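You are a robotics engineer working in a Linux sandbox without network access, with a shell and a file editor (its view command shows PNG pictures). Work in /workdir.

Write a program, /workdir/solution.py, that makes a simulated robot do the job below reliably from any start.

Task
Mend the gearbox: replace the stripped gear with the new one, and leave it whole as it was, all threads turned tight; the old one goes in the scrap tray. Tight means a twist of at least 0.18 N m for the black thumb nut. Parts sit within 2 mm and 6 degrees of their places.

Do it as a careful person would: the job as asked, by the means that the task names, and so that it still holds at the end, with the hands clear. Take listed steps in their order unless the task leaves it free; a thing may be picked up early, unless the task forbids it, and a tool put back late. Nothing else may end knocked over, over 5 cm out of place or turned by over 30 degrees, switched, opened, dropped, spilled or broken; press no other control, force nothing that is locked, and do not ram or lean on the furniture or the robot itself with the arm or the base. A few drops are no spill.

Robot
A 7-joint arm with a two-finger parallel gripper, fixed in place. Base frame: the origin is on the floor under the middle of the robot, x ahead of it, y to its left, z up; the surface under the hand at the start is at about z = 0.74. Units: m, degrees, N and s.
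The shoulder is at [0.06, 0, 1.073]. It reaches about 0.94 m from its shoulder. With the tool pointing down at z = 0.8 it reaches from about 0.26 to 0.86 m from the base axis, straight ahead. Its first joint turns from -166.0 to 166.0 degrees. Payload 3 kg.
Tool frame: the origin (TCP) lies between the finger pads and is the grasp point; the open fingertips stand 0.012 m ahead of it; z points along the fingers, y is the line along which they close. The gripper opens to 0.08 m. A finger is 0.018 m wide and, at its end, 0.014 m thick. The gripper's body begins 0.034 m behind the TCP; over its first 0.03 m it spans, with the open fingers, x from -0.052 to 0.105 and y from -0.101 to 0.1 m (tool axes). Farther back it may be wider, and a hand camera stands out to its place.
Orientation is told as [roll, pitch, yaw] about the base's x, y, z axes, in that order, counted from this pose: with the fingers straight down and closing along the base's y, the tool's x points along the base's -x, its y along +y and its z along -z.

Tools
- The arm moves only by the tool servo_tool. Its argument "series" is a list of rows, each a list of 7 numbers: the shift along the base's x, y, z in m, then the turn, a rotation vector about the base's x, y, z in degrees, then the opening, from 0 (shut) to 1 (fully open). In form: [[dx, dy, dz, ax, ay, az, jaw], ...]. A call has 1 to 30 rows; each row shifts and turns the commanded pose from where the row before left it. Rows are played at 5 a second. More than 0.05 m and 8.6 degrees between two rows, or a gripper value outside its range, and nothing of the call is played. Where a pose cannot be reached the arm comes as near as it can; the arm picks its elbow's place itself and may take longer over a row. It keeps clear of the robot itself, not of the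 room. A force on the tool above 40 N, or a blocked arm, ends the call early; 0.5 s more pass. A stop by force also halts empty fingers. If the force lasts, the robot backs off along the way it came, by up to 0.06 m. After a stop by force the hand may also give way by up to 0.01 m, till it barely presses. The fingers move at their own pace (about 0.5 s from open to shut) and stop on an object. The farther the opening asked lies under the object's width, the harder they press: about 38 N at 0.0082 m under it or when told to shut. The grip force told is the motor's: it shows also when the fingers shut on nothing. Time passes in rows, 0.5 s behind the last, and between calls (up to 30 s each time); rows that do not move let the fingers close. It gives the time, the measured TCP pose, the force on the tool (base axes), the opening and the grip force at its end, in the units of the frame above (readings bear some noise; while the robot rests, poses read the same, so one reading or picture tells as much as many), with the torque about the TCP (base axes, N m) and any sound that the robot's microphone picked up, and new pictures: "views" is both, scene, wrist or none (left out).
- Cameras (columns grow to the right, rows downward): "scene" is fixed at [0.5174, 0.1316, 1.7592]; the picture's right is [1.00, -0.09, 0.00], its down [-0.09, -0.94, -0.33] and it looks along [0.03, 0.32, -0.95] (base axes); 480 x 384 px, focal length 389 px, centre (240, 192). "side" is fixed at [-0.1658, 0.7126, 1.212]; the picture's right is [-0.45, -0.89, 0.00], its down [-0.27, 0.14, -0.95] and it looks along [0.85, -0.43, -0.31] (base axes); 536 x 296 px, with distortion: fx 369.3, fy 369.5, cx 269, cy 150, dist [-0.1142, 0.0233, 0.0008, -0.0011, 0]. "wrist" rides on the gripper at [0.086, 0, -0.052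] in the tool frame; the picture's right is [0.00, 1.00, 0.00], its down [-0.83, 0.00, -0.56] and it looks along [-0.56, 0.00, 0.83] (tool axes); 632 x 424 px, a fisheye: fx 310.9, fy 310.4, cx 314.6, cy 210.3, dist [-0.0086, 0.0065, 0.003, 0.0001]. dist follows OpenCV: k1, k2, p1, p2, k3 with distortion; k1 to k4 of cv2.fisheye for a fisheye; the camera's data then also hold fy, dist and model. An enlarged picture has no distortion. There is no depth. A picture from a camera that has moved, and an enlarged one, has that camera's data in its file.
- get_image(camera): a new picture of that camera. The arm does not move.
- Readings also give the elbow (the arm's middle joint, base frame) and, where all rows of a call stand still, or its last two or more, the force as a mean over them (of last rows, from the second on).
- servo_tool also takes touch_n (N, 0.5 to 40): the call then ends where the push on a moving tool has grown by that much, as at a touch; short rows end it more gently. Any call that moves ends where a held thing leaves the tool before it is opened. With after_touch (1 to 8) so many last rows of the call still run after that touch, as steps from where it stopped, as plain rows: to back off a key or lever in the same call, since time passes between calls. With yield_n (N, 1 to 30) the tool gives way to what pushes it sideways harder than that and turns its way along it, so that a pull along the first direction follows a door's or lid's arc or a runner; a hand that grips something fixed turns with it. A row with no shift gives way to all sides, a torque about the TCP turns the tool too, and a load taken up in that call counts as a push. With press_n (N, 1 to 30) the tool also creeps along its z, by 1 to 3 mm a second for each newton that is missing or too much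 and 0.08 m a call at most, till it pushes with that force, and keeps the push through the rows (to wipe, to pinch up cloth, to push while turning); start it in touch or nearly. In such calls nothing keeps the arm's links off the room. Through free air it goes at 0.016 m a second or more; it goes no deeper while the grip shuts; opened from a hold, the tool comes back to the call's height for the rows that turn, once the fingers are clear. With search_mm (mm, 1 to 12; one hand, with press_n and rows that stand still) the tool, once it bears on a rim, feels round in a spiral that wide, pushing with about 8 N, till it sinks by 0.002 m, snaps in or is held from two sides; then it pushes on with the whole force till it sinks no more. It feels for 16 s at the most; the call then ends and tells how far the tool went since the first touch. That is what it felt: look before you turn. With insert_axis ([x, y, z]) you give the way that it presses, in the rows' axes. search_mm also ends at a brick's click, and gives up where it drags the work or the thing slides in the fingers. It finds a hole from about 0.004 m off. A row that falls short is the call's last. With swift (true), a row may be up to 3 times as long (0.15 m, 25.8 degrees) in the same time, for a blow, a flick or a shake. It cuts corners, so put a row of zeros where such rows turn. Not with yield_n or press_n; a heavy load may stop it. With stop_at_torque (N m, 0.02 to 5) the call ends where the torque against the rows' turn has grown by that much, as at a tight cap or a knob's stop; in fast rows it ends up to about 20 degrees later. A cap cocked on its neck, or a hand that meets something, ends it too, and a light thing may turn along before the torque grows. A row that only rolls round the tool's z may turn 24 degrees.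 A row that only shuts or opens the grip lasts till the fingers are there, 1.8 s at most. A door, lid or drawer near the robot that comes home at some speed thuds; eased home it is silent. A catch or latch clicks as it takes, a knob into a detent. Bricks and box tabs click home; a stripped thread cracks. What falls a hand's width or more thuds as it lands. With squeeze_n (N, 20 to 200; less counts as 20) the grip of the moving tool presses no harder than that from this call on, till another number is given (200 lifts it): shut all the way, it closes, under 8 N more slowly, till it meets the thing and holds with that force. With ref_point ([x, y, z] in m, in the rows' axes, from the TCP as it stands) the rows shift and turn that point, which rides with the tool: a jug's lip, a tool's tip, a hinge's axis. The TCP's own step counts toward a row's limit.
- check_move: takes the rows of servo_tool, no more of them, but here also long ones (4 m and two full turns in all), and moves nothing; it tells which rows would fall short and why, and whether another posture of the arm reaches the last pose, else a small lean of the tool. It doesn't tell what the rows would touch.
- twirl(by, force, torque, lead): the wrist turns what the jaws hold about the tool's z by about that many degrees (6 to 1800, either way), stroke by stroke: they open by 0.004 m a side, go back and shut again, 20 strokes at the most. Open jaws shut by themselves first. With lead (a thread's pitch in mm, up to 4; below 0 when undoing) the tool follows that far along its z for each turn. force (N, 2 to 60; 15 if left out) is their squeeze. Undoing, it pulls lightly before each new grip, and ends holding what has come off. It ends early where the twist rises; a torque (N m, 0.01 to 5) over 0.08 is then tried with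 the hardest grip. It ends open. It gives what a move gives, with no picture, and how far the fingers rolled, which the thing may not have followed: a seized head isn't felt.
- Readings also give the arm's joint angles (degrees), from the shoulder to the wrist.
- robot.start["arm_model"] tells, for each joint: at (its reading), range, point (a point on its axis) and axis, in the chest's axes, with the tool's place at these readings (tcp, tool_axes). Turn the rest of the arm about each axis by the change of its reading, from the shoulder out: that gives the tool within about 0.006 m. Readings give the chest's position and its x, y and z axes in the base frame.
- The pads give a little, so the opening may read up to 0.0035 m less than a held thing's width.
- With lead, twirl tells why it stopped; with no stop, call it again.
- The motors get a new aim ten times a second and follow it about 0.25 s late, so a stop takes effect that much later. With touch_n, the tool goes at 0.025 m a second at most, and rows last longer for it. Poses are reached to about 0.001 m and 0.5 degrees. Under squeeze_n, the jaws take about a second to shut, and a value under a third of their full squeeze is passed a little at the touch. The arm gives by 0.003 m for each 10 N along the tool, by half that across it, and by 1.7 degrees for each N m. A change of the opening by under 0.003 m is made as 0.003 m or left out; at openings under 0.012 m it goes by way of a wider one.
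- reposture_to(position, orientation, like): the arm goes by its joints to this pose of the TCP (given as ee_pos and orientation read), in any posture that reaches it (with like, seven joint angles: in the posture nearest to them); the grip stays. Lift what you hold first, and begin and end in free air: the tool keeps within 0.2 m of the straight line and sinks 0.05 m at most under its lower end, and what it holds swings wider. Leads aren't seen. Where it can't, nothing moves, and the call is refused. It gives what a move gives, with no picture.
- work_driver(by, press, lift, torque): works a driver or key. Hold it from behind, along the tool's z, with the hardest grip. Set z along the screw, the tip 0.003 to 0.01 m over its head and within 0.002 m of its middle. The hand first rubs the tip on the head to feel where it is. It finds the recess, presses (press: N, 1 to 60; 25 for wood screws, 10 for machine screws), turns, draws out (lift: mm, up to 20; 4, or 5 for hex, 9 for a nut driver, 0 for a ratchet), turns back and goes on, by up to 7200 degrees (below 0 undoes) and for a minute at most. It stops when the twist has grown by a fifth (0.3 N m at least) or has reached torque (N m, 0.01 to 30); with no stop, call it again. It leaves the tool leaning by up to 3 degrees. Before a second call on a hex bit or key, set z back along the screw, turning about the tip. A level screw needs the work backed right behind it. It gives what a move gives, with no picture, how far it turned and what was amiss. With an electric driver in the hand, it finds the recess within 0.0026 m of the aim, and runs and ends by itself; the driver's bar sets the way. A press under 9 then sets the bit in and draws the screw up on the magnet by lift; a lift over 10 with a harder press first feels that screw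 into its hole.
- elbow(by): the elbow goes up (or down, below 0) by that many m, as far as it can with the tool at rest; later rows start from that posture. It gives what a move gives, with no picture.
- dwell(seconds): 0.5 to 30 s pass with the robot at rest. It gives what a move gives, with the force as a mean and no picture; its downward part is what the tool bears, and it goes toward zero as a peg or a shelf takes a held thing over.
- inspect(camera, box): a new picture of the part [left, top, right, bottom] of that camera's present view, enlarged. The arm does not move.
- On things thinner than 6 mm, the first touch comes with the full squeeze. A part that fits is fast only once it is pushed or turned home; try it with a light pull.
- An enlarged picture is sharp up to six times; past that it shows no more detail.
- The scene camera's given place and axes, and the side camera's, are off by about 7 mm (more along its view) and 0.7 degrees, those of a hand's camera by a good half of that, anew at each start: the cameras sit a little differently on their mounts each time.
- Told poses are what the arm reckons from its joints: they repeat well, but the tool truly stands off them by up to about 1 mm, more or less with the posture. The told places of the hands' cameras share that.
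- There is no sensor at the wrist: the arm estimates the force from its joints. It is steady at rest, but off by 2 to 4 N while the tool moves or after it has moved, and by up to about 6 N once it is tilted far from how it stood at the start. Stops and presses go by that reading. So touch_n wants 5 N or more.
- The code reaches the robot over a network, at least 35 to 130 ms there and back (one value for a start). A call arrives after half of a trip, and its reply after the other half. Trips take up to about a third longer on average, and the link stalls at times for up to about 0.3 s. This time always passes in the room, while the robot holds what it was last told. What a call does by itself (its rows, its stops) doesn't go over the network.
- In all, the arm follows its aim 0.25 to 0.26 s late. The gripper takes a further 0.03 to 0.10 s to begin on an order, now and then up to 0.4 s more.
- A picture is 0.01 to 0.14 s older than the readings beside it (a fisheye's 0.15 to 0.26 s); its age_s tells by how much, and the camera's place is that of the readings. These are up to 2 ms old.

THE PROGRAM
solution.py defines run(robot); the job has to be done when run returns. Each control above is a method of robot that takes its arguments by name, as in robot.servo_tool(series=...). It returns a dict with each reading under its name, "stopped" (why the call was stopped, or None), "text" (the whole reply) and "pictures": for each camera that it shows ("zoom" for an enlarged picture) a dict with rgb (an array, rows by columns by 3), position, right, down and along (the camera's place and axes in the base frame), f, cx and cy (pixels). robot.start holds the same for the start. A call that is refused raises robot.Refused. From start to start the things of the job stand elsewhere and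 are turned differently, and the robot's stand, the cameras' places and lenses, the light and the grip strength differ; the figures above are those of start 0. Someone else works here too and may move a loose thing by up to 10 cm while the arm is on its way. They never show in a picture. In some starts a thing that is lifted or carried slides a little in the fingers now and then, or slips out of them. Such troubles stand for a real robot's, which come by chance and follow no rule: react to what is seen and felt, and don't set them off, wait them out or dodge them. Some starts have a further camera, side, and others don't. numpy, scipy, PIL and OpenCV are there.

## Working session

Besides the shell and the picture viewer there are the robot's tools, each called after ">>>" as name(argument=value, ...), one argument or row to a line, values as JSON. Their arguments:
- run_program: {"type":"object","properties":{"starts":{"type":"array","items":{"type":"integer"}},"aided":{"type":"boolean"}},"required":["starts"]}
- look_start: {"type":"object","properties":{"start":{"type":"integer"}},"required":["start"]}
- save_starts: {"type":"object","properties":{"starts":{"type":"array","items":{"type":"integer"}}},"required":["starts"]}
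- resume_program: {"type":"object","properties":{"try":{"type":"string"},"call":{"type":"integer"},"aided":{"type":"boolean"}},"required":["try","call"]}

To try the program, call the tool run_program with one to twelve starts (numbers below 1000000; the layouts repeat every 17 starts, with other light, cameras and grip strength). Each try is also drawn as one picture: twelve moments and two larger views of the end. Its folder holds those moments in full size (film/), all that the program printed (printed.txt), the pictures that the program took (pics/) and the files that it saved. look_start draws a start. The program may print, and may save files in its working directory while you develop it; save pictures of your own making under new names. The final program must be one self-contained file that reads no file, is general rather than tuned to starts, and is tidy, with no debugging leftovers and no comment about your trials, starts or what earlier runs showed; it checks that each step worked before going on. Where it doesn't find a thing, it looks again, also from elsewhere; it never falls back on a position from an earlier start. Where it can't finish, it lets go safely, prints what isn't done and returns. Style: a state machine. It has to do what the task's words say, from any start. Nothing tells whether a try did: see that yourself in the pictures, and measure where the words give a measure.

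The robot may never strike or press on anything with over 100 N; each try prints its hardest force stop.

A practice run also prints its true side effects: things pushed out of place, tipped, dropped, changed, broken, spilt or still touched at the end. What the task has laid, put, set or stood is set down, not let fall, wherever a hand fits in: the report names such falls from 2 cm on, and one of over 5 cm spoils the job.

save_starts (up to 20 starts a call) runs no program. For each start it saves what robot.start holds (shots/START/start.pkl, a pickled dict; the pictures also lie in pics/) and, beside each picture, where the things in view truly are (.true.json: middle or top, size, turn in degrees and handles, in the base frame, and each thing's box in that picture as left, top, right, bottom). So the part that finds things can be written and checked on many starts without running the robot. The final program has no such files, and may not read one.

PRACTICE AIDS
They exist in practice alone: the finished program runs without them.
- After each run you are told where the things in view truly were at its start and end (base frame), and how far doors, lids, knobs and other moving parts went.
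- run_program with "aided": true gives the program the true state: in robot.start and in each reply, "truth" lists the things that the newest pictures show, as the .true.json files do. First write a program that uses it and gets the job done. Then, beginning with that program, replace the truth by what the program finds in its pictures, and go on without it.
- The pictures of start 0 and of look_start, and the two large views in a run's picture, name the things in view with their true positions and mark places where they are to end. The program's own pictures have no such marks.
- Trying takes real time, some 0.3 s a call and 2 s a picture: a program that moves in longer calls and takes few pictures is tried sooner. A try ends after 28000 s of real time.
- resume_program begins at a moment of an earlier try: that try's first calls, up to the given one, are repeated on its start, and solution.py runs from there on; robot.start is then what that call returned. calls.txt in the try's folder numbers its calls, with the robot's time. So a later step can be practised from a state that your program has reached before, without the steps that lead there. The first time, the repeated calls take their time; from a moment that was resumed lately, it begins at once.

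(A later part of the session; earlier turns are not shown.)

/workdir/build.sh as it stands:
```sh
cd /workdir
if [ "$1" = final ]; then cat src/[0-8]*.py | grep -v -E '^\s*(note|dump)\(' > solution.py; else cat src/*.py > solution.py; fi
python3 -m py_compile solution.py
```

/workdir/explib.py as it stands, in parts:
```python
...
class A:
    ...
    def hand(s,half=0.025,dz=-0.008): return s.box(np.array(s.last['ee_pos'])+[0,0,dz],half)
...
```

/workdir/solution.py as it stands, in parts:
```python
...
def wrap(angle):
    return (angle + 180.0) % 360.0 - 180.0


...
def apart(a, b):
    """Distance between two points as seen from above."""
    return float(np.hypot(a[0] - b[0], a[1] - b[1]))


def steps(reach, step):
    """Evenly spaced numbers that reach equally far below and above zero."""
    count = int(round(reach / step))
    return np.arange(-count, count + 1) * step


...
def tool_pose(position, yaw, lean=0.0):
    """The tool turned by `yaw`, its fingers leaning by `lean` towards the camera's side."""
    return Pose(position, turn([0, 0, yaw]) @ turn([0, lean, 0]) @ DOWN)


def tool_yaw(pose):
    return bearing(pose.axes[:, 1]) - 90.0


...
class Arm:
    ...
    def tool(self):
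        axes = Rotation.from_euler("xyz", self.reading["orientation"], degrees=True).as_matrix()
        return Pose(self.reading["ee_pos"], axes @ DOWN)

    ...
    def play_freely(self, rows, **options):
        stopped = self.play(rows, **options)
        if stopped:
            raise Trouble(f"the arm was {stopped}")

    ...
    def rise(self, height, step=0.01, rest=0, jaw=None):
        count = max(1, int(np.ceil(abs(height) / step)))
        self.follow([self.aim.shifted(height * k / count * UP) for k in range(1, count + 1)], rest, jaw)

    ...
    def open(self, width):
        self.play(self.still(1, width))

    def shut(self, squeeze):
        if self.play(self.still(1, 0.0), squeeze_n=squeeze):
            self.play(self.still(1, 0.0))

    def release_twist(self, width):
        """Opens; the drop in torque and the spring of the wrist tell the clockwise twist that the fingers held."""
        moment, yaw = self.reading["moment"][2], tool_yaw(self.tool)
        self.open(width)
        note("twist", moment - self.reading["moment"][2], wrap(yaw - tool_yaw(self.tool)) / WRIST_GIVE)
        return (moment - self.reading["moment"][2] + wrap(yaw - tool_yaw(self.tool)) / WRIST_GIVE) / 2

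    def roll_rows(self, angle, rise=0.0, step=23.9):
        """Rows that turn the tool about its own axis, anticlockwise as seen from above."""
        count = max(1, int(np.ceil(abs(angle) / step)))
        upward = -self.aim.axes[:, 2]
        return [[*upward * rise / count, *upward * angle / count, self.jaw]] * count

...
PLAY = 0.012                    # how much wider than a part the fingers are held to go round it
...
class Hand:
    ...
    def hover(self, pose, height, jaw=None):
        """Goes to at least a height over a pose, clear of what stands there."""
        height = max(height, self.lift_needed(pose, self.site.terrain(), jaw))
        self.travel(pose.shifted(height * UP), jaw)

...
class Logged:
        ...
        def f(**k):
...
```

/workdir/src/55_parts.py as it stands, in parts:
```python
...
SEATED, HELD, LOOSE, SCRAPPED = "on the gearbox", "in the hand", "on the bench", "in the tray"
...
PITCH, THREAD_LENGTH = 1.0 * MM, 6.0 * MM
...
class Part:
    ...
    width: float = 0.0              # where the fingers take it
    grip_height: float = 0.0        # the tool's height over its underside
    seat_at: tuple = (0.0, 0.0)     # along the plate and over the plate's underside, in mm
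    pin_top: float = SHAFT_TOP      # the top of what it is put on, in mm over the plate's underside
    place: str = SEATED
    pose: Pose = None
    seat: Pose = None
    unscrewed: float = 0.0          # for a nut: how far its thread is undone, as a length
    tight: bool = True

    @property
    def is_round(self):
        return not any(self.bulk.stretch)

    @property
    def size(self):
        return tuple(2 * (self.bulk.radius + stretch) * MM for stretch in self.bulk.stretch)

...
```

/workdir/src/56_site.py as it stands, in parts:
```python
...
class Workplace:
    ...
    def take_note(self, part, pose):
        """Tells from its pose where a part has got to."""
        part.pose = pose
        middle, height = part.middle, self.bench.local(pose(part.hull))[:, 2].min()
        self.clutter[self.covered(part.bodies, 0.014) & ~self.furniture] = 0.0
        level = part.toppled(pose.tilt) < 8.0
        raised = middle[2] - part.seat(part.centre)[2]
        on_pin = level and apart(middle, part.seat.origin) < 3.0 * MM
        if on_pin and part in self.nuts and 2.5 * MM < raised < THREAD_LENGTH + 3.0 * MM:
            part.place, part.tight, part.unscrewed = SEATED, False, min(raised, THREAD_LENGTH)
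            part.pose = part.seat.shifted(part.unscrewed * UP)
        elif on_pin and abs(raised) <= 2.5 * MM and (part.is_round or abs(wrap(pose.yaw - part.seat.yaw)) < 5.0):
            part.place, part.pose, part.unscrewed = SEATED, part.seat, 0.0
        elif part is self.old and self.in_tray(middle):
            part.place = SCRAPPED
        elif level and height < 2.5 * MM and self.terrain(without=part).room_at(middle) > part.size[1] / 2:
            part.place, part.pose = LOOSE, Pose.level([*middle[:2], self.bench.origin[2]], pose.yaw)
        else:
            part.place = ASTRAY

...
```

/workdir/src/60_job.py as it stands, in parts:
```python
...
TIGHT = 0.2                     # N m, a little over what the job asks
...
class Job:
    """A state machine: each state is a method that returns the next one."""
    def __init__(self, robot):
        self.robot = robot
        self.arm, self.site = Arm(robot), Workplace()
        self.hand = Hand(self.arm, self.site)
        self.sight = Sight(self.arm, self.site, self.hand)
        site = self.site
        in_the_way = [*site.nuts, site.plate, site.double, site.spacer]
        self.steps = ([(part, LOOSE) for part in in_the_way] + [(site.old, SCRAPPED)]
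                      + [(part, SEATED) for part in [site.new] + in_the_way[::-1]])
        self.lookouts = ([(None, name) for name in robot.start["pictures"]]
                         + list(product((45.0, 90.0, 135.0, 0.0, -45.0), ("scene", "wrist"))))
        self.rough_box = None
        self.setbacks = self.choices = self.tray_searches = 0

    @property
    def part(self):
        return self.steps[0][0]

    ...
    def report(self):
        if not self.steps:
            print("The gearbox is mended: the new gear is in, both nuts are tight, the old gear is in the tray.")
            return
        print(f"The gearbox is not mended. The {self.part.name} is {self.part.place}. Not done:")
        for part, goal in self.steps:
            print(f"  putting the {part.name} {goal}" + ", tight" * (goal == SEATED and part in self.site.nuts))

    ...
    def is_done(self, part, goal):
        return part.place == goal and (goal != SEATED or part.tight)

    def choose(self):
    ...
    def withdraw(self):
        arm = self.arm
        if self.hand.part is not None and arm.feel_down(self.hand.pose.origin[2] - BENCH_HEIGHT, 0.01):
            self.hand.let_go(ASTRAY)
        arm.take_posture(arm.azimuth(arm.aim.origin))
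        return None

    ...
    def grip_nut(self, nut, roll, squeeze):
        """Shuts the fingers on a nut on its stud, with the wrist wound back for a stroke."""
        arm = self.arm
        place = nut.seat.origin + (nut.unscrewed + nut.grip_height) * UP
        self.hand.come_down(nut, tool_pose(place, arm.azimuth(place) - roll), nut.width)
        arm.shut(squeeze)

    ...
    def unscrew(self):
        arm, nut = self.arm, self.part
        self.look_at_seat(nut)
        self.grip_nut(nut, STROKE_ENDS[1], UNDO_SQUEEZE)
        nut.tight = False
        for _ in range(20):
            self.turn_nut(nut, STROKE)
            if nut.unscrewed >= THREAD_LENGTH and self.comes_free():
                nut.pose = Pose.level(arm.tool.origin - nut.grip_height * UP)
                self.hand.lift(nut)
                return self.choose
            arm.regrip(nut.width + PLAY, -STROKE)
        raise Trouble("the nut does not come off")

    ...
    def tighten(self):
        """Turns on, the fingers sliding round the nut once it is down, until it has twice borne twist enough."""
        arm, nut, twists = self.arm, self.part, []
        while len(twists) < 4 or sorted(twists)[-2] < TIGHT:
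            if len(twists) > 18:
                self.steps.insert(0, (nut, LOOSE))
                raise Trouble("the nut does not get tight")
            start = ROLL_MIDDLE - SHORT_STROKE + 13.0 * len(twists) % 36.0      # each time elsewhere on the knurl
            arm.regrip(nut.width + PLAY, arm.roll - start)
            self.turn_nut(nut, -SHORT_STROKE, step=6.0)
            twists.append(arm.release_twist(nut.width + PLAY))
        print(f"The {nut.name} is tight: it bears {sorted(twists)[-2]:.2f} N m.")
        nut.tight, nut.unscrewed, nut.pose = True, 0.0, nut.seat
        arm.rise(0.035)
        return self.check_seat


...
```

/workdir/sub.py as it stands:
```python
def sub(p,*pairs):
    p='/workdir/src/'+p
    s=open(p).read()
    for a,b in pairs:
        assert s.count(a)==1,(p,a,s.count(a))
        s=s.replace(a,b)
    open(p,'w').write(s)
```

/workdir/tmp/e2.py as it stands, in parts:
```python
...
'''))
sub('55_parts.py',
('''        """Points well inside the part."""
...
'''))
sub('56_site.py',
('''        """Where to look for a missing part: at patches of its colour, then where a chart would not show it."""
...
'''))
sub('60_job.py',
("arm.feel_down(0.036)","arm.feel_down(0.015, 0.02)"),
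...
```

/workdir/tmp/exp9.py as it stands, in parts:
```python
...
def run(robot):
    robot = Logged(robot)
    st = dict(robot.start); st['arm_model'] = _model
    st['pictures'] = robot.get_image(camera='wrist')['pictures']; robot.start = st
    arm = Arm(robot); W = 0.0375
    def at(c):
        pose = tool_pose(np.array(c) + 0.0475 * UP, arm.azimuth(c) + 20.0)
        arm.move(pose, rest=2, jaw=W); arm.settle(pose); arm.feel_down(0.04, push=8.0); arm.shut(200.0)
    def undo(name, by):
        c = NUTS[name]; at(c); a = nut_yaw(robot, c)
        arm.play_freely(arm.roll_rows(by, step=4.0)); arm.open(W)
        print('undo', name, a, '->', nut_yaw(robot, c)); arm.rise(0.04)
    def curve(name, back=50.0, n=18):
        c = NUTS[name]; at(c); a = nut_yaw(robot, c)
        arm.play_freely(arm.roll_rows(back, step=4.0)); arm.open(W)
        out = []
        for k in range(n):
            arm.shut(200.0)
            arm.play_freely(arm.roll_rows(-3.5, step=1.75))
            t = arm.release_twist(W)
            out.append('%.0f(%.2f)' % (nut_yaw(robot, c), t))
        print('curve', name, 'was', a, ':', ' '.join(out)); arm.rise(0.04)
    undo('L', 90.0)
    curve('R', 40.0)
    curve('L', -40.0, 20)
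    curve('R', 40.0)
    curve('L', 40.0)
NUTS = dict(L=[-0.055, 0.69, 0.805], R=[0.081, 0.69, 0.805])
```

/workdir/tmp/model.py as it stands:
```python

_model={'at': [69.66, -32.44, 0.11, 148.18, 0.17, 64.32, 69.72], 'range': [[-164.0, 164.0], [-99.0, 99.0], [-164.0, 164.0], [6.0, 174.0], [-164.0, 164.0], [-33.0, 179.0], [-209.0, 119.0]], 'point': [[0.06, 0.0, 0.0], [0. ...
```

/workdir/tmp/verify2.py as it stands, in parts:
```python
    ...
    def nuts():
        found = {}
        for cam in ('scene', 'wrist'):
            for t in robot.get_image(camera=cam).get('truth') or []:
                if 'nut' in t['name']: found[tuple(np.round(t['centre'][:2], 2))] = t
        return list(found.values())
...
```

```bash
cd /workdir
python3 - <<'EOF'
s=open('tmp/exp9.py').read()
a=s.index("    undo('L', 90.0)"); b=s.index("NUTS = dict")
s=s[:a]+'''    print('start', arm.tool.origin, arm.force)
    arm.open(W); print('opened', arm.tool.origin, arm.force); arm.rise(0.04)
    curve('R', 40.0)
    curve('R', 50.0)
'''+s[b:]
open('tmp/exp10.py','w').write(s)
EOF
sh build.sh && cat tmp/model.py tmp/exp10.py >> solution.py && python3 -m py_compile solution.py && echo ok; grep -E "^[0-9]+ servo" runs/045_start2009/log.txt | cut -c1-150 | sed -n '58,76p'; echo; grep -E "^[0-9]+ servo" runs/046_start2009/log.txt | cut -c1-150 | sed -n '40,49p'
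```

```text
ok
76 servo {'n': 1} 735.8 [0.0812, 0.6903, 0.8127] [0.0, 0.8, 177.9] F [-3.18, -1.53, 1.27] Mz 0.09 w 0.0374 0.0 j 84 4 -85 e1.24 
77 servo {'squeeze_n': 36.0, 'n': 1} 736.9 [0.0811, 0.6902, 0.8127] [0.1, 0.8, 177.8] F [-2.44, -3.41, 2.06] Mz 0.07 w 0.0245 33.5 j 84 4 -85 e1.24 
78 servo {'n': 8} 739.1 [0.0808, 0.6903, 0.8127] [0.3, 0.6, 148.4] F [-0.4, -4.4, 1.2] Mz 0.13 w 0.0245 33.5 j 87 0 -59 e1.24 
79 servo {'squeeze_n': 36.0, 'n': 1} 739.9 [0.0808, 0.6903, 0.8127] [0.3, 0.6, 148.2] F [-0.51, -4.19, 1.18] Mz 0.05 w 0.0245 33.1 j 87 0 -59 e1.24 
80 servo {'n': 3} 741.1 [0.0807, 0.6904, 0.8127] [0.3, 0.6, 144.5] F [0.3, -2.5, 1.6] Mz 0.2 w 0.0245 32.6 j 88 0 -55 e1.24 
81 servo {'n': 1} 742.0 [0.0808, 0.6903, 0.8129] [0.3, 0.6, 143.9] F [0.16, -1.71, 0.9] Mz -0.09 w 0.0374 0.0 j 88 0 -55 e1.24 
83 servo {'squeeze_n': 36.0, 'n': 1} 743.3 [0.0808, 0.6903, 0.8129] [0.2, 0.6, 144.0] F [0.11, -1.7, 1.09] Mz -0.17 w 0.0245 33.4 j 88 0 -55 e1.24 
84 servo {'n': 3} 744.5 [0.0808, 0.6903, 0.8129] [0.2, 0.5, 141.0] F [-0.5, -0.7, 1.1] Mz 0.3 w 0.0245 33.2 j 88 0 -52 e1.24 
85 servo {'n': 1} 745.5 [0.081, 0.6904, 0.813] [0.4, 0.8, 139.9] F [-0.71, -0.78, 1.06] Mz 0.01 w 0.0374 0.1 j 89 0 -51 e1.24 
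87 servo {'squeeze_n': 36.0, 'n': 1} 747.0 [0.0809, 0.6903, 0.813] [0.4, 0.8, 140.0] F [-0.83, -0.83, 1.19] Mz 0.12 w 0.0245 32.6 j 89 0 -51 e1.24 
88 servo {'n': 3} 748.1 [0.0808, 0.6904, 0.813] [0.3, 0.7, 136.8] F [-0.8, -1.6, 1.3] Mz 0.39 w 0.0245 32.3 j 90 -2 -49 e1.24 
89 servo {'n': 1} 749.5 [0.0809, 0.6904, 0.813] [0.3, 0.7, 136.2] F [-0.52, -0.74, 0.99] Mz -0.02 w 0.0374 0.0 j 90 -2 -49 e1.24 
91 servo {'squeeze_n': 36.0, 'n': 1} 750.8 [0.0808, 0.6903, 0.813] [0.2, 0.7, 136.3] F [-0.46, -0.69, 0.99] Mz -0.07 w 0.0245 32.3 j 90 -2 -49 e1.24 
92 servo {'n': 3} 752.0 [0.0808, 0.6904, 0.813] [0.2, 0.7, 132.9] F [0.1, -0.7, 1.1] Mz 0.46 w 0.0245 33.2 j 91 -3 -46 e1.24 
93 servo {'n': 1} 752.9 [0.0808, 0.6904, 0.813] [0.2, 0.7, 132.3] F [0.11, -0.73, 0.87] Mz 0.04 w 0.0378 0.1 j 91 -3 -45 e1.24 
95 servo {'squeeze_n': 36.0, 'n': 1} 754.2 [0.0808, 0.6904, 0.813] [0.2, 0.7, 132.4] F [0.1, -0.73, 0.97] Mz 0.24 w 0.0248 33.5 j 91 -3 -45 e1.24 
96 servo {'n': 3} 755.4 [0.0808, 0.6906, 0.813] [0.6, 0.6, 128.7] F [-1.2, -0.4, 1.2] Mz 0.33 w 0.0248 33.8 j 91 -3 -42 e1.24 
97 servo {'n': 1} 756.2 [0.0818, 0.6907, 0.8131] [0.6, 0.6, 128.2] F [-1.15, -0.53, 0.87] Mz 0.04 w 0.0378 0.1 j 91 -3 -42 e1.24 
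99 servo {'squeeze_n': 36.0, 'n': 1} 757.4 [0.081, 0.6901, 0.813] [0.7, 0.7, 128.2] F [-1.52, -2.65, 1.46] Mz 0.12 w 0.0248 33.0 j 91 -3 -42 e1.24 

53 servo {'n': 2} 812.3 [0.0808, 0.6905, 0.8123] [0.1, 0.2, 113.4] F [-1.4, -0.8, 0.5] Mz -0.01 w 0.0245 41.9 j 90 -2 -26 e1.24 
54 servo {'n': 1} 813.3 [0.0808, 0.6905, 0.8122] [0.0, 0.2, 113.4] F [-0.84, -0.48, 0.45] Mz -0.01 w 0.0374 0.0 j 90 -2 -26 e1.24 
56 servo {'squeeze_n': 200.0, 'n': 1} 814.4 [0.0808, 0.6905, 0.8123] [0.1, 0.2, 113.3] F [-0.78, -0.4, 0.49] Mz 0.11 w 0.0245 42.4 j 90 -2 -26 e1.24 
57 servo {'n': 2} 815.4 [0.0808, 0.6905, 0.8123] [0.0, 0.2, 110.2] F [-1.0, -0.7, 0.6] Mz 0.2 w 0.0245 41.4 j 91 -3 -23 e1.24 
58 servo {'n': 1} 816.3 [0.0808, 0.6905, 0.8122] [0.0, 0.2, 109.6] F [-0.98, -1.14, 0.5] Mz 0.06 w 0.0374 0.2 j 91 -3 -23 e1.24 
60 servo {'squeeze_n': 200.0, 'n': 1} 817.4 [0.0808, 0.6905, 0.8123] [0.0, 0.2, 109.6] F [-1.0, -1.19, 0.6] Mz -0.09 w 0.0245 42.2 j 91 -3 -23 e1.24 
61 servo {'n': 2} 818.4 [0.0808, 0.6906, 0.8123] [0.0, 0.2, 106.7] F [-0.3, -0.5, 1.0] Mz 0.16 w 0.0245 42.2 j 91 -4 -20 e1.24 
62 servo {'n': 1} 819.4 [0.0807, 0.6905, 0.8123] [0.0, 0.2, 106.1] F [-0.92, -0.64, 1.16] Mz 0.01 w 0.0374 0.1 j 91 -4 -20 e1.24 
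64 servo {'squeeze_n': 200.0, 'n': 1} 820.8 [0.0808, 0.6906, 0.8123] [0.0, 0.2, 106.1] F [-1.03, -0.48, 1.23] Mz 0.11 w 0.0245 41.9 j 91 -4 -20 e1.24 
65 servo {'n': 2} 821.8 [0.0808, 0.6906, 0.8123] [0.0, 0.2, 103.1] F [0.0, -0.4, 1.4] Mz 0.22 w 0.0245 41.8 j 92 -4 -17 e1.24 
```

>>> resume_program(
  try="039_start2009",
  call=244,
  aided=true,
)

```text
start 2009: the program ran to its end; ended at 728 s after 164 calls; force stops 0; side effects: none; picture: runs/047_start2009/film.png
truly, at the start (base frame, m): new gear middle [0.247, 0.642, 0.75], turned -57.0 degrees; double gear middle [0.008, 0.69, 0.774], turned 0.0 degrees; input pinion middle [-0.026, 0.69, 0.774], turned 0.0 degrees; gearbox top plate middle [0.013, 0.69, 0.794], turned 0.0 degrees; black thumb nut middle [-0.055, 0.69, 0.805], turned 0.0 degrees; black thumb nut middle [0.081, 0.69, 0.805], turned 0.0 degrees; stripped gear middle [0.043, 0.69, 0.77], turned 0.0 degrees; scrap tray top [0.198, 0.76, 0.744], turned 0.0 degrees
truly, at the end (base frame, m): new gear middle [0.043, 0.69, 0.77], turned -67.0 degrees; double gear middle [0.008, 0.69, 0.774], turned 0.0 degrees; input pinion middle [-0.026, 0.69, 0.774], turned 0.0 degrees; gearbox top plate middle [0.012, 0.69, 0.794], turned 0.0 degrees; black thumb nut middle [-0.095, 0.56, 0.747], turned 141.0 degrees; black thumb nut middle [0.081, 0.69, 0.805], turned 146.0 degrees; stripped gear middle [0.199, 0.756, 0.754], turned -66.0 degrees; scrap tray top [0.198, 0.76, 0.744], turned 0.0 degrees; scrap tray middle [0.198, 0.76, 0.751], turned 0.0 degrees; gearbox leaflet middle [0.106, 0.942, 0.873], turned 7.0 degrees; canopy hoop middle [-0.171, 0.845, 0.763], turned 0.0 degrees; canopy hoop middle [-0.215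, 0.845, 0.763], turned 0.0 degrees; mudguard middle [-0.302, 0.685, 0.756], turned 0.0 degrees; long side board middle [-0.297, 0.629, 0.761], turned 0.0 degrees; mudguard middle [-0.302, 0.743, 0.756], turned 0.0 degrees; long side board middle [-0.297, 0.585, 0.761], turned 0.0 degrees
start [0.0804 0.69   0.8137] [-2.9 -4.8  5.6]
opened [0.0805 0.69   0.8137] [-0.47 -0.15  1.86]
curve R was 160.0 : -169(0.00) -172(-0.01) -176(0.00) -179(0.17) 177(0.00) 174(-0.05) 170(0.18) 167(0.08) 164(0.21) 161(0.25) 158(0.46) 155(0.29) 152(0.52) 149(0.50) 147(0.32) 147(0.38) 147(0.26) 147(0.29)
curve R was 147.0 : -167(-0.01) -171(0.01) -174(0.01) -177(0.00) 179(0.00) 175(0.02) 172(-0.01) 170(0.09) 169(0.09) 167(0.08) 164(0.20) 161(0.32) 159(0.30) 156(0.31) 153(0.44) 151(0.52) 148(0.47) 146(0.60)
```

```bash
cd /workdir
cp -r src old/src_039 && grep -n "tight" src/*.py | grep -v "^src/60_job.py:4[0-9][0-9]" | cut -c1-170
python3 - <<'EOF'
from sub import sub
sub('60_job.py',
("""        self.rough_box = None
""","""        self.rough_box = None
        self.round_due = False          # whether the nuts have yet to be gone over for the last time
"""),
("""            print("The gearbox is mended: the new gear is in, both nuts are tight, the old gear is in the tray.")
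            return
""","""            print("The gearbox is mended: the new gear is in, and the stripped one is in the tray.")
            for nut in self.site.nuts:
                print(f"The {nut.name} is tight: it bears {nut.twist:.2f} N m.")
            return
"""),
("""        return part.place == goal and (goal != SEATED or part.tight)
""","""        return part.place == goal and (goal != SEATED or part not in self.site.nuts or part.twist >= TIGHT)
"""),
("""        if not self.steps:
            return self.withdraw
""","""        if not self.steps:
            return self.go_over_nuts if self.round_due else self.withdraw
"""),
("""        nut.tight = False
""","""        nut.twist, self.round_due = 0.0, True
"""),
("""        print(f"The {nut.name} is tight: it bears {sorted(twists)[-2]:.2f} N m.")
        nut.tight, nut.unscrewed, nut.pose = True, 0.0, nut.seat
        arm.rise(0.035)
        return self.check_seat
""","""        nut.twist, nut.unscrewed, nut.pose = sorted(twists)[-2], 0.0, nut.seat
        arm.rise(0.035)
        return self.check_seat

    def go_over_nuts(self):
        \"\"\"Tightening the second nut can ease the first, so both are tightened once more.\"\"\"
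        self.round_due = False
        for nut in self.site.nuts[::-1]:
            nut.twist = 0.0
            self.steps.append((nut, SEATED))
        return self.choose
"""))
sub('55_parts.py', ("""    tight: bool = True
""","""    twist: float = 0.0              # for a nut: what it was last felt to bear, in N m
"""))
sub('56_site.py', ("part.place, part.tight, part.unscrewed = SEATED, False, min(raised, THREAD_LENGTH)","part.place, part.twist, part.unscrewed = SEATED, 0.0, min(raised, THREAD_LENGTH)"))
EOF
cat > tmp/verify3.py <<'EOF'

def nut_yaw(robot, c):
    for cam in ('wrist', 'scene'):
        for t in robot.get_image(camera=cam).get('truth') or []:
            if 'nut' in t['name'] and apart(t['centre'], c) < 0.01:
                return t['yaw']
def run(robot):
    robot = Logged(robot)
    job = Job(robot); job.run()
    if job.steps: return
    arm = job.arm
    for nut in job.site.nuts[::-1]:
        c, W = nut.seat.origin, nut.width + PLAY
        job.hand.hover(tool_pose(nut.grip_point, tool_yaw(arm.aim)), 0.03, W)
        job.grip_nut(nut, -20.0, 200.0); left = nut_yaw(robot, c); g = arm.reading['grasp_force']
        arm.play_freely(arm.roll_rows(52.0, step=4.0)); arm.open(W)
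        out = []
        for k in range(14):
            arm.shut(200.0)
            arm.play_freely(arm.roll_rows(-4.0, step=2.0))
            t = arm.release_twist(W)
            out.append((wrap(left - nut_yaw(robot, c)), t))
        a = np.array(out); moved = np.append(True, np.diff(a[:, 0]) >= 2)
        a = a[moved]
        best = min(((np.sum((a[:, 1] - 0.017 * np.maximum(a[:, 0] - s, 0)) ** 2), s) for s in np.arange(-60, 10, 0.5)))
        print('VERIFY', nut.name, 'grip', g, 'left %.0f deg past seat = %.2f Nm |' % (-best[1], -0.017 * best[1]), ' '.join('%.0f(%.2f)' % o for o in out))
        arm.rise(0.035)
    job.withdraw()
EOF
sh build.sh && cat tmp/verify3.py >> solution.py && python3 -m py_compile solution.py && grep -n "\.tight\b" solution.py; echo built
```

```text
src/55_parts.py:47:    tight: bool = True
src/56_site.py:100:            part.place, part.tight, part.unscrewed = SEATED, False, min(raised, THREAD_LENGTH)
src/57_hand.py:15:    """Grips a little beside or short of one, for tight places, each with a cost."""
src/57_hand.py:90:        """Whether a part lies low, and in a place that is too tight for a grip."""
src/60_job.py:7:SHORT_STROKE = 72.0             # a slow one that tightens
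src/60_job.py:59:            print("The gearbox is mended: the new gear is in, both nuts are tight, the old gear is in the tray.")
src/60_job.py:63:            print(f"  putting the {part.name} {goal}" + ", tight" * (goal == SEATED and part in self.site.nuts))
src/60_job.py:159:        return part.place == goal and (goal != SEATED or part.tight)
src/60_job.py:256:        nut.tight = False
built
```

>>> run_program(
  starts=[2009,2005,2001,1003,1014,2006],
  aided=true,
)

```text
start 2009: the program ran to its end; ended at 1143 s after 533 calls; force stops 0; side effects: none; picture: runs/048_start2009/film.png
truly, at the start (base frame, m): new gear middle [0.247, 0.642, 0.75], turned -57.0 degrees; double gear middle [0.008, 0.69, 0.774], turned 0.0 degrees; input pinion middle [-0.026, 0.69, 0.774], turned 0.0 degrees; gearbox top plate middle [0.013, 0.69, 0.794], turned 0.0 degrees; black thumb nut middle [-0.055, 0.69, 0.805], turned 0.0 degrees; black thumb nut middle [0.081, 0.69, 0.805], turned 0.0 degrees; stripped gear middle [0.043, 0.69, 0.77], turned 0.0 degrees; scrap tray top [0.198, 0.76, 0.744], turned 0.0 degrees
truly, at the end (base frame, m): new gear middle [0.043, 0.69, 0.77], turned -72.0 degrees; double gear middle [0.008, 0.69, 0.774], turned 0.0 degrees; input pinion middle [-0.026, 0.69, 0.774], turned 0.0 degrees; gearbox top plate middle [0.013, 0.69, 0.794], turned 0.0 degrees; black thumb nut middle [-0.055, 0.69, 0.805], turned 104.0 degrees; black thumb nut middle [0.081, 0.69, 0.805], turned 131.0 degrees; stripped gear middle [0.199, 0.757, 0.754], turned -66.0 degrees; scrap tray top [0.198, 0.76, 0.744], turned 0.0 degrees; long side board middle [-0.297, 0.585, 0.761], turned 0.0 degrees; long side board middle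 [-0.297, 0.629, 0.761], turned 0.0 degrees
Setback in park: the arm was stopped in row 12: the held thing left the tool
Setback in fit: the arm was stopped in row 3: the held thing left the tool
The gearbox is mended: the new gear is in, and the stripped one is in the tray.
The left thumb nut is tight: it bears 0.20 N m.
The right thumb nut is tight: it bears 0.30 N m.
VERIFY right thumb nut grip 42.1 left 26 deg past seat = 0.44 Nm | -36(0.01) -32(0.04) -29(-0.01) -25(0.01) -21(0.08) -17(0.16) -14(0.25) -10(0.28) -7(0.31) -4(0.36) -1(0.44) 2(0.47) 3(0.44) 3(0.22)
VERIFY left thumb nut grip 42.5 left 26 deg past seat = 0.44 Nm | -48(-0.01) -44(0.01) -40(0.00) -36(0.02) -32(0.05) -29(0.04) -27(0.14) -24(0.03) -21(0.11) -18(0.22) -15(0.08) -12(0.33) -9(0.31) -6(0.22)

start 2005: the program ran to its end; ended at 1031 s after 494 calls; force stops 0; side effects: none; picture: runs/048_start2005/film.png
truly, at the start (base frame, m): new gear middle [0.335, 0.577, 0.75], turned -131.0 degrees; double gear middle [0.108, 0.64, 0.774], turned 0.0 degrees; input pinion middle [0.074, 0.64, 0.774], turned 0.0 degrees; gearbox top plate middle [0.113, 0.64, 0.794], turned 0.0 degrees; black thumb nut middle [0.045, 0.64, 0.805], turned 0.0 degrees; black thumb nut middle [0.181, 0.64, 0.805], turned 0.0 degrees; stripped gear middle [0.142, 0.64, 0.77], turned 0.0 degrees; scrap tray top [0.298, 0.71, 0.744], turned 0.0 degrees; long side board middle [-0.198, 0.535, 0.761], turned 0.0 degrees; long side board middle [-0.198, 0.579, 0.761], turned 0.0 degrees; mudguard middle [-0.203, 0.635, 0.756], turned 0.0 degrees; mudguard middle [-0.203, 0.693, 0.756], turned 0.0 degrees; canopy hoop middle [-0.071, 0.795, 0.763], turned 0.0 degrees; canopy hoop middle [-0.115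, 0.795, 0.763], turned 0.0 degrees; short end board middle [-0.212, 0.747, 0.756], turned 90.0 degrees; short end board middle [-0.212, 0.792, 0.756], turned 90.0 degrees
truly, at the end (base frame, m): new gear middle [0.142, 0.64, 0.77], turned -125.0 degrees; double gear middle [0.108, 0.64, 0.774], turned 0.0 degrees; input pinion middle [0.074, 0.64, 0.774], turned 0.0 degrees; gearbox top plate middle [0.113, 0.64, 0.794], turned 0.0 degrees; black thumb nut middle [0.045, 0.64, 0.805], turned 128.0 degrees; black thumb nut middle [0.181, 0.64, 0.805], turned 144.0 degrees; stripped gear middle [0.297, 0.706, 0.754], turned -59.0 degrees; scrap tray top [0.297, 0.71, 0.744], turned 0.0 degrees; long side board middle [-0.198, 0.535, 0.761], turned 0.0 degrees; long side board middle [-0.198, 0.579, 0.761], turned 0.0 degrees; mudguard middle [-0.203, 0.635, 0.756], turned 0.0 degrees; mudguard middle [-0.203, 0.693, 0.756], turned 0.0 degrees; canopy hoop middle [-0.071, 0.795, 0.763], turned 0.0 degrees
Setback in fetch: the top plate is not where it was
The gearbox is mended: the new gear is in, and the stripped one is in the tray.
The left thumb nut is tight: it bears 0.26 N m.
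The right thumb nut is tight: it bears 0.29 N m.
VERIFY right thumb nut grip 43.2 left 28 deg past seat = 0.48 Nm | -48(0.00) -44(0.01) -40(-0.01) -36(0.00) -32(0.02) -28(0.01) -24(0.01) -21(0.04) -17(0.26) -14(0.31) -11(0.28) -8(0.36) -4(0.33) -1(0.52)
VERIFY left thumb nut grip 43.1 left 26 deg past seat = 0.45 Nm | -42(0.01) -38(-0.01) -34(0.02) -30(0.09) -27(-0.01) -23(0.05) -19(0.10) -16(0.25) -12(0.27) -9(0.43) -6(0.20) -3(0.37) 0(0.58) 3(0.37)

start 2001: the program ran to its end; ended at 1208 s after 577 calls; force stops 0; side effects: none; picture: runs/048_start2001/film.png
truly, at the start (base frame, m): new gear middle [0.267, 0.771, 0.75], turned -60.0 degrees; double gear middle [0.058, 0.69, 0.774], turned 0.0 degrees; input pinion middle [0.024, 0.69, 0.774], turned 0.0 degrees; gearbox top plate middle [0.063, 0.69, 0.794], turned 0.0 degrees; black thumb nut middle [-0.005, 0.69, 0.805], turned 0.0 degrees; black thumb nut middle [0.131, 0.69, 0.805], turned 0.0 degrees; stripped gear middle [0.092, 0.69, 0.77], turned 0.0 degrees; scrap tray top [0.249, 0.545, 0.744], turned -33.0 degrees; scrap tray middle [0.249, 0.545, 0.751], turned -33.0 degrees
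truly, at the end (base frame, m): new gear middle [0.092, 0.69, 0.77], turned -95.0 degrees; double gear middle [0.057, 0.69, 0.774], turned -1.0 degrees; input pinion middle [0.024, 0.69, 0.774], turned 0.0 degrees; gearbox top plate middle [0.062, 0.69, 0.794], turned 0.0 degrees; black thumb nut middle [-0.005, 0.69, 0.805], turned 114.0 degrees; black thumb nut middle [0.131, 0.69, 0.805], turned 94.0 degrees; stripped gear middle [0.249, 0.539, 0.754], turned 30.0 degrees; scrap tray top [0.249, 0.545, 0.744], turned -33.0 degrees; scrap tray middle [0.249, 0.545, 0.751], turned -33.0 degrees; long side board middle [-0.248, 0.585, 0.761], turned 0.0 degrees; long side board middle [-0.248, 0.629, 0.761], turned 0.0 degrees; mudguard middle [-0.253, 0.685, 0.756], turned 0.0 degrees
Setback in fit: the arm was stopped in row 8: the held thing left the tool
Setback in fit: the arm was stopped in row 7: the held thing left the tool
Setback in fetch: the fingers do not hold the right thumb nut
The gearbox is mended: the new gear is in, and the stripped one is in the tray.
The left thumb nut is tight: it bears 0.50 N m.
The right thumb nut is tight: it bears 0.39 N m.
VERIFY right thumb nut grip 38.9 left 36 deg past seat = 0.60 Nm | -45(0.01) -41(-0.03) -37(0.06) -33(0.19) -30(0.01) -26(0.07) -23(0.28) -20(0.29) -16(0.31) -13(0.41) -10(0.34) -7(0.45) -5(0.59) -4(0.54)
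VERIFY left thumb nut grip 38.9 left 42 deg past seat = 0.71 Nm | -37(0.06) -34(0.07) -30(0.08) -27(0.17) -24(0.31) -21(0.34) -18(0.52) -15(0.51) -12(0.58) -9(0.56) -7(0.65) -6(0.49) -6(0.31) -6(0.31)

start 1003: the program ran to its end; ended at 1244 s after 274 calls; force stops 0; side effects: none; picture: runs/048_start1003/film.png
truly, at the start (base frame, m): new gear middle [0.765, 0.503, 0.75], turned -29.0 degrees; double gear middle [0.635, 0.483, 0.774], turned -45.0 degrees; input pinion middle [0.611, 0.507, 0.774], turned -45.0 degrees; gearbox top plate middle [0.638, 0.479, 0.794], turned -45.0 degrees; black thumb nut middle [0.59, 0.527, 0.805], turned -45.0 degrees; black thumb nut middle [0.686, 0.431, 0.805], turned -45.0 degrees; stripped gear middle [0.659, 0.458, 0.77], turned -45.0 degrees; scrap tray top [0.818, 0.398, 0.744], turned -45.0 degrees
truly, at the end (base frame, m): new gear middle [0.765, 0.503, 0.75], turned -29.0 degrees; shaft collar middle [0.677, 0.314, 0.747], turned 99.0 degrees; double gear middle [0.434, 0.43, 0.754], turned -51.0 degrees; input pinion middle [0.611, 0.507, 0.774], turned -45.0 degrees; gearbox top plate middle [0.56, 0.36, 0.744], turned -45.0 degrees; black thumb nut middle [0.455, 0.507, 0.747], turned 104.0 degrees; black thumb nut middle [0.682, 0.295, 0.747], turned 118.0 degrees; stripped gear middle [0.66, 0.458, 0.77], turned -45.0 degrees; scrap tray top [0.818, 0.398, 0.744], turned -45.0 degrees; long side board middle [0.345, 0.624, 0.761], turned -45.0 degrees; long side board middle [0.376, 0.655, 0.761], turned -45.0 degrees
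Setback in park: the arm was stopped in row 4: the held thing left the tool
Setback in search: the spacer was not found
Setback in search: the spacer was not found
Setback in search: the spacer was not found
The gearbox is not mended. The spacer is not found. Not done:
  putting the spacer on the bench
  putting the stripped gear in the tray
  putting the new gear on the gearbox
  putting the spacer on the gearbox
  putting the double gear on the gearbox
  putting the top plate on the gearbox
  putting the right thumb nut on the gearbox, tight
  putting the left thumb nut on the gearbox, tight

start 1014: the program ran to its end; ended at 1105 s after 535 calls; force stops 0; side effects: none; picture: runs/048_start1014/film.png
truly, at the start (base frame, m): new gear middle [0.142, 0.844, 0.75], turned -159.0 degrees; double gear middle [0.058, 0.74, 0.774], turned 0.0 degrees; input pinion middle [0.024, 0.74, 0.774], turned 0.0 degrees; gearbox top plate middle [0.063, 0.74, 0.794], turned 0.0 degrees; black thumb nut middle [-0.005, 0.74, 0.805], turned 0.0 degrees; black thumb nut middle [0.131, 0.74, 0.805], turned 0.0 degrees; stripped gear middle [0.093, 0.74, 0.77], turned 0.0 degrees; scrap tray top [0.248, 0.81, 0.744], turned 0.0 degrees
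truly, at the end (base frame, m): new gear middle [0.093, 0.74, 0.77], turned 110.0 degrees; double gear middle [0.057, 0.74, 0.774], turned 0.0 degrees; input pinion middle [0.024, 0.74, 0.774], turned 0.0 degrees; gearbox top plate middle [0.062, 0.74, 0.794], turned 0.0 degrees; black thumb nut middle [-0.005, 0.74, 0.805], turned 107.0 degrees; black thumb nut middle [0.131, 0.74, 0.805], turned 142.0 degrees; stripped gear middle [0.248, 0.807, 0.754], turned -83.0 degrees; scrap tray top [0.248, 0.81, 0.744], turned 0.0 degrees; long side board middle [-0.247, 0.635, 0.761], turned 0.0 degrees; long side board middle [-0.247, 0.679, 0.761], turned 0.0 degrees
Setback in fetch: the top plate is not where it was
The gearbox is mended: the new gear is in, and the stripped one is in the tray.
The left thumb nut is tight: it bears 0.32 N m.
The right thumb nut is tight: it bears 0.29 N m.
VERIFY right thumb nut grip 32.4 left 27 deg past seat = 0.46 Nm | -26(0.00) -22(0.05) -19(0.22) -15(0.09) -12(0.31) -9(0.33) -6(0.47) -3(0.32) -3(0.48) -3(0.30) -2(0.33) -2(0.27) -2(0.24) -2(0.03)
VERIFY left thumb nut grip 32.7 left 30 deg past seat = 0.52 Nm | -43(0.05) -40(0.01) -36(0.03) -32(0.18) -28(0.04) -25(-0.01) -21(0.09) -18(0.30) -15(0.32) -11(0.31) -8(0.34) -6(0.52) -5(0.30) -5(0.27)

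start 2006: the program ran to its end; ended at 964 s after 493 calls; force stops 0; side effects: none; picture: runs/048_start2006/film.png
truly, at the start (base frame, m): new gear middle [0.765, 0.503, 0.75], turned -29.0 degrees; double gear middle [0.635, 0.483, 0.774], turned -45.0 degrees; input pinion middle [0.611, 0.507, 0.774], turned -45.0 degrees; gearbox top plate middle [0.638, 0.479, 0.794], turned -45.0 degrees; black thumb nut middle [0.59, 0.527, 0.805], turned -45.0 degrees; black thumb nut middle [0.686, 0.431, 0.805], turned -45.0 degrees; stripped gear middle [0.659, 0.458, 0.77], turned -45.0 degrees; scrap tray top [0.818, 0.398, 0.744], turned -45.0 degrees
truly, at the end (base frame, m): new gear middle [0.66, 0.458, 0.77], turned -149.0 degrees; double gear middle [0.635, 0.483, 0.774], turned -45.0 degrees; input pinion middle [0.611, 0.507, 0.774], turned -45.0 degrees; gearbox top plate middle [0.639, 0.479, 0.794], turned -45.0 degrees; black thumb nut middle [0.59, 0.527, 0.805], turned 81.0 degrees; black thumb nut middle [0.686, 0.431, 0.805], turned 94.0 degrees; stripped gear middle [0.817, 0.398, 0.754], turned -132.0 degrees; scrap tray top [0.818, 0.398, 0.744], turned -45.0 degrees; long side board middle [0.345, 0.624, 0.761], turned -45.0 degrees; long side board middle [0.376, 0.655, 0.761], turned -45.0 degrees
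The gearbox is mended: the new gear is in, and the stripped one is in the tray.
The left thumb nut is tight: it bears 0.26 N m.
The right thumb nut is tight: it bears 0.27 N m.
VERIFY right thumb nut grip 37.7 left 35 deg past seat = 0.60 Nm | -23(0.14) -20(0.26) -17(0.26) -14(0.33) -11(0.47) -8(0.38) -6(0.57) -3(0.63) -3(0.51) -2(0.36) -2(0.32) -2(0.27) -2(0.03) -2(0.24)
VERIFY left thumb nut grip 38.3 left 36 deg past seat = 0.62 Nm | -48(-0.01) -45(0.02) -41(0.02) -37(0.04) -33(0.05) -30(0.08) -26(0.12) -23(0.26) -20(0.28) -16(0.30) -13(0.37) -11(0.53) -8(0.55) -5(0.52)
```

```bash
cd /workdir
cp -r src old/src_048; grep -n -E "SETBACK|examine|STATE search|dump .* chart|PICK spacer" runs/048_start1003/log.txt | cut -c1-150 | head -40; cat show.py | head -70
```

```text
31:   @ dump 1 chart
173:   # PICK spacer
180:   # SETBACK the arm was stopped in row 4: the held thing left the tool
188:   # STATE search spacer
194:   @ dump 7 chart
201:   # examine spacer [ 0.0602 -0.0442 -0.05  ] [ 0.0471 -0.0361 -0.0219] tilt 77.918 0.0
202:   @ dump 8 examine
209:   # examine spacer [ 0.07  -0.022 -0.05 ] [ 0.0433 -0.027  -0.0204] tilt 91.633 0.0
210:   @ dump 9 examine
217:   # examine spacer [-0.    -0.022 -0.05 ] [ 0.0172 -0.0293 -0.0169] tilt 74.457 0.0
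218:   @ dump 10 examine
225:   # examine spacer [ 0.07   0.022 -0.05 ] [ 0.0276  0.0222 -0.0037] tilt 79.638 0.0
226:   @ dump 11 examine
233:   # examine spacer [ 0.     0.022 -0.05 ] [-0.013   0.0191  0.0044] tilt 75.828 0.0
234:   @ dump 12 examine
241:   # examine spacer [-0.07  -0.022 -0.05 ] [-0.0383 -0.0285 -0.017 ] tilt 76.111 0.0
242:   @ dump 13 examine
249:   # examine spacer [-0.07   0.022 -0.05 ] [-0.0439  0.034  -0.0213] tilt 64.187 0.0
250:   @ dump 14 examine
251:   # SETBACK the spacer was not found
259:   # STATE search spacer
265:   @ dump 15 chart
272:   # examine spacer [ 0.0602 -0.0442 -0.05  ] [ 0.039  -0.0393 -0.011 ] tilt 77.854 0.0
273:   @ dump 16 examine
280:   # examine spacer [ 0.07  -0.022 -0.05 ] [ 0.0437 -0.0268 -0.0201] tilt 92.468 0.0
281:   @ dump 17 examine
288:   # examine spacer [-0.    -0.022 -0.05 ] [ 0.0174 -0.0292 -0.0172] tilt 69.97 0.0
289:   @ dump 18 examine
296:   # examine spacer [ 0.07   0.022 -0.05 ] [ 0.0275  0.0225 -0.0037] tilt 79.365 0.0
297:   @ dump 19 examine
304:   # examine spacer [ 0.     0.022 -0.05 ] [-0.0103  0.0181  0.0039] tilt 74.038 0.0
305:   @ dump 20 examine
312:   # examine spacer [-0.07  -0.022 -0.05 ] [-0.0382 -0.0286 -0.0173] tilt 74.698 0.0
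313:   @ dump 21 examine
320:   # examine spacer [-0.07   0.022 -0.05 ] [-0.039   0.0335 -0.02  ] tilt 64.587 0.0
321:   @ dump 22 examine
322:   # SETBACK the spacer was not found
330:   # STATE search spacer
336:   @ dump 23 chart
343:   # examine spacer [ 0.0602 -0.0442 -0.05  ] [ 0.039 -0.039 -0.012] tilt 76.308 0.0
import sys,glob
from lib import *
import argparse
ap=argparse.ArgumentParser(); ap.add_argument('items',nargs='+'); ap.add_argument('-c',type=int,default=3); ap.add_argument('-s',type=int,default=420); ap.add_argument('-n',action='store_true'); ap.add_argument('-g',type=float,default=1.5)
a=ap.parse_args()
paths=[]
for it in a.items:   # run:start:dump,dump
    r,s,ds=it.split(':')
    for d in ds.split(','): paths+=glob.glob('/workdir/runs/%03d_start%s/d%03d_*.pkl'%(int(r),s,int(d)))
show(paths,cols=a.c,size=a.s,over=not a.n,gain=a.g)
```

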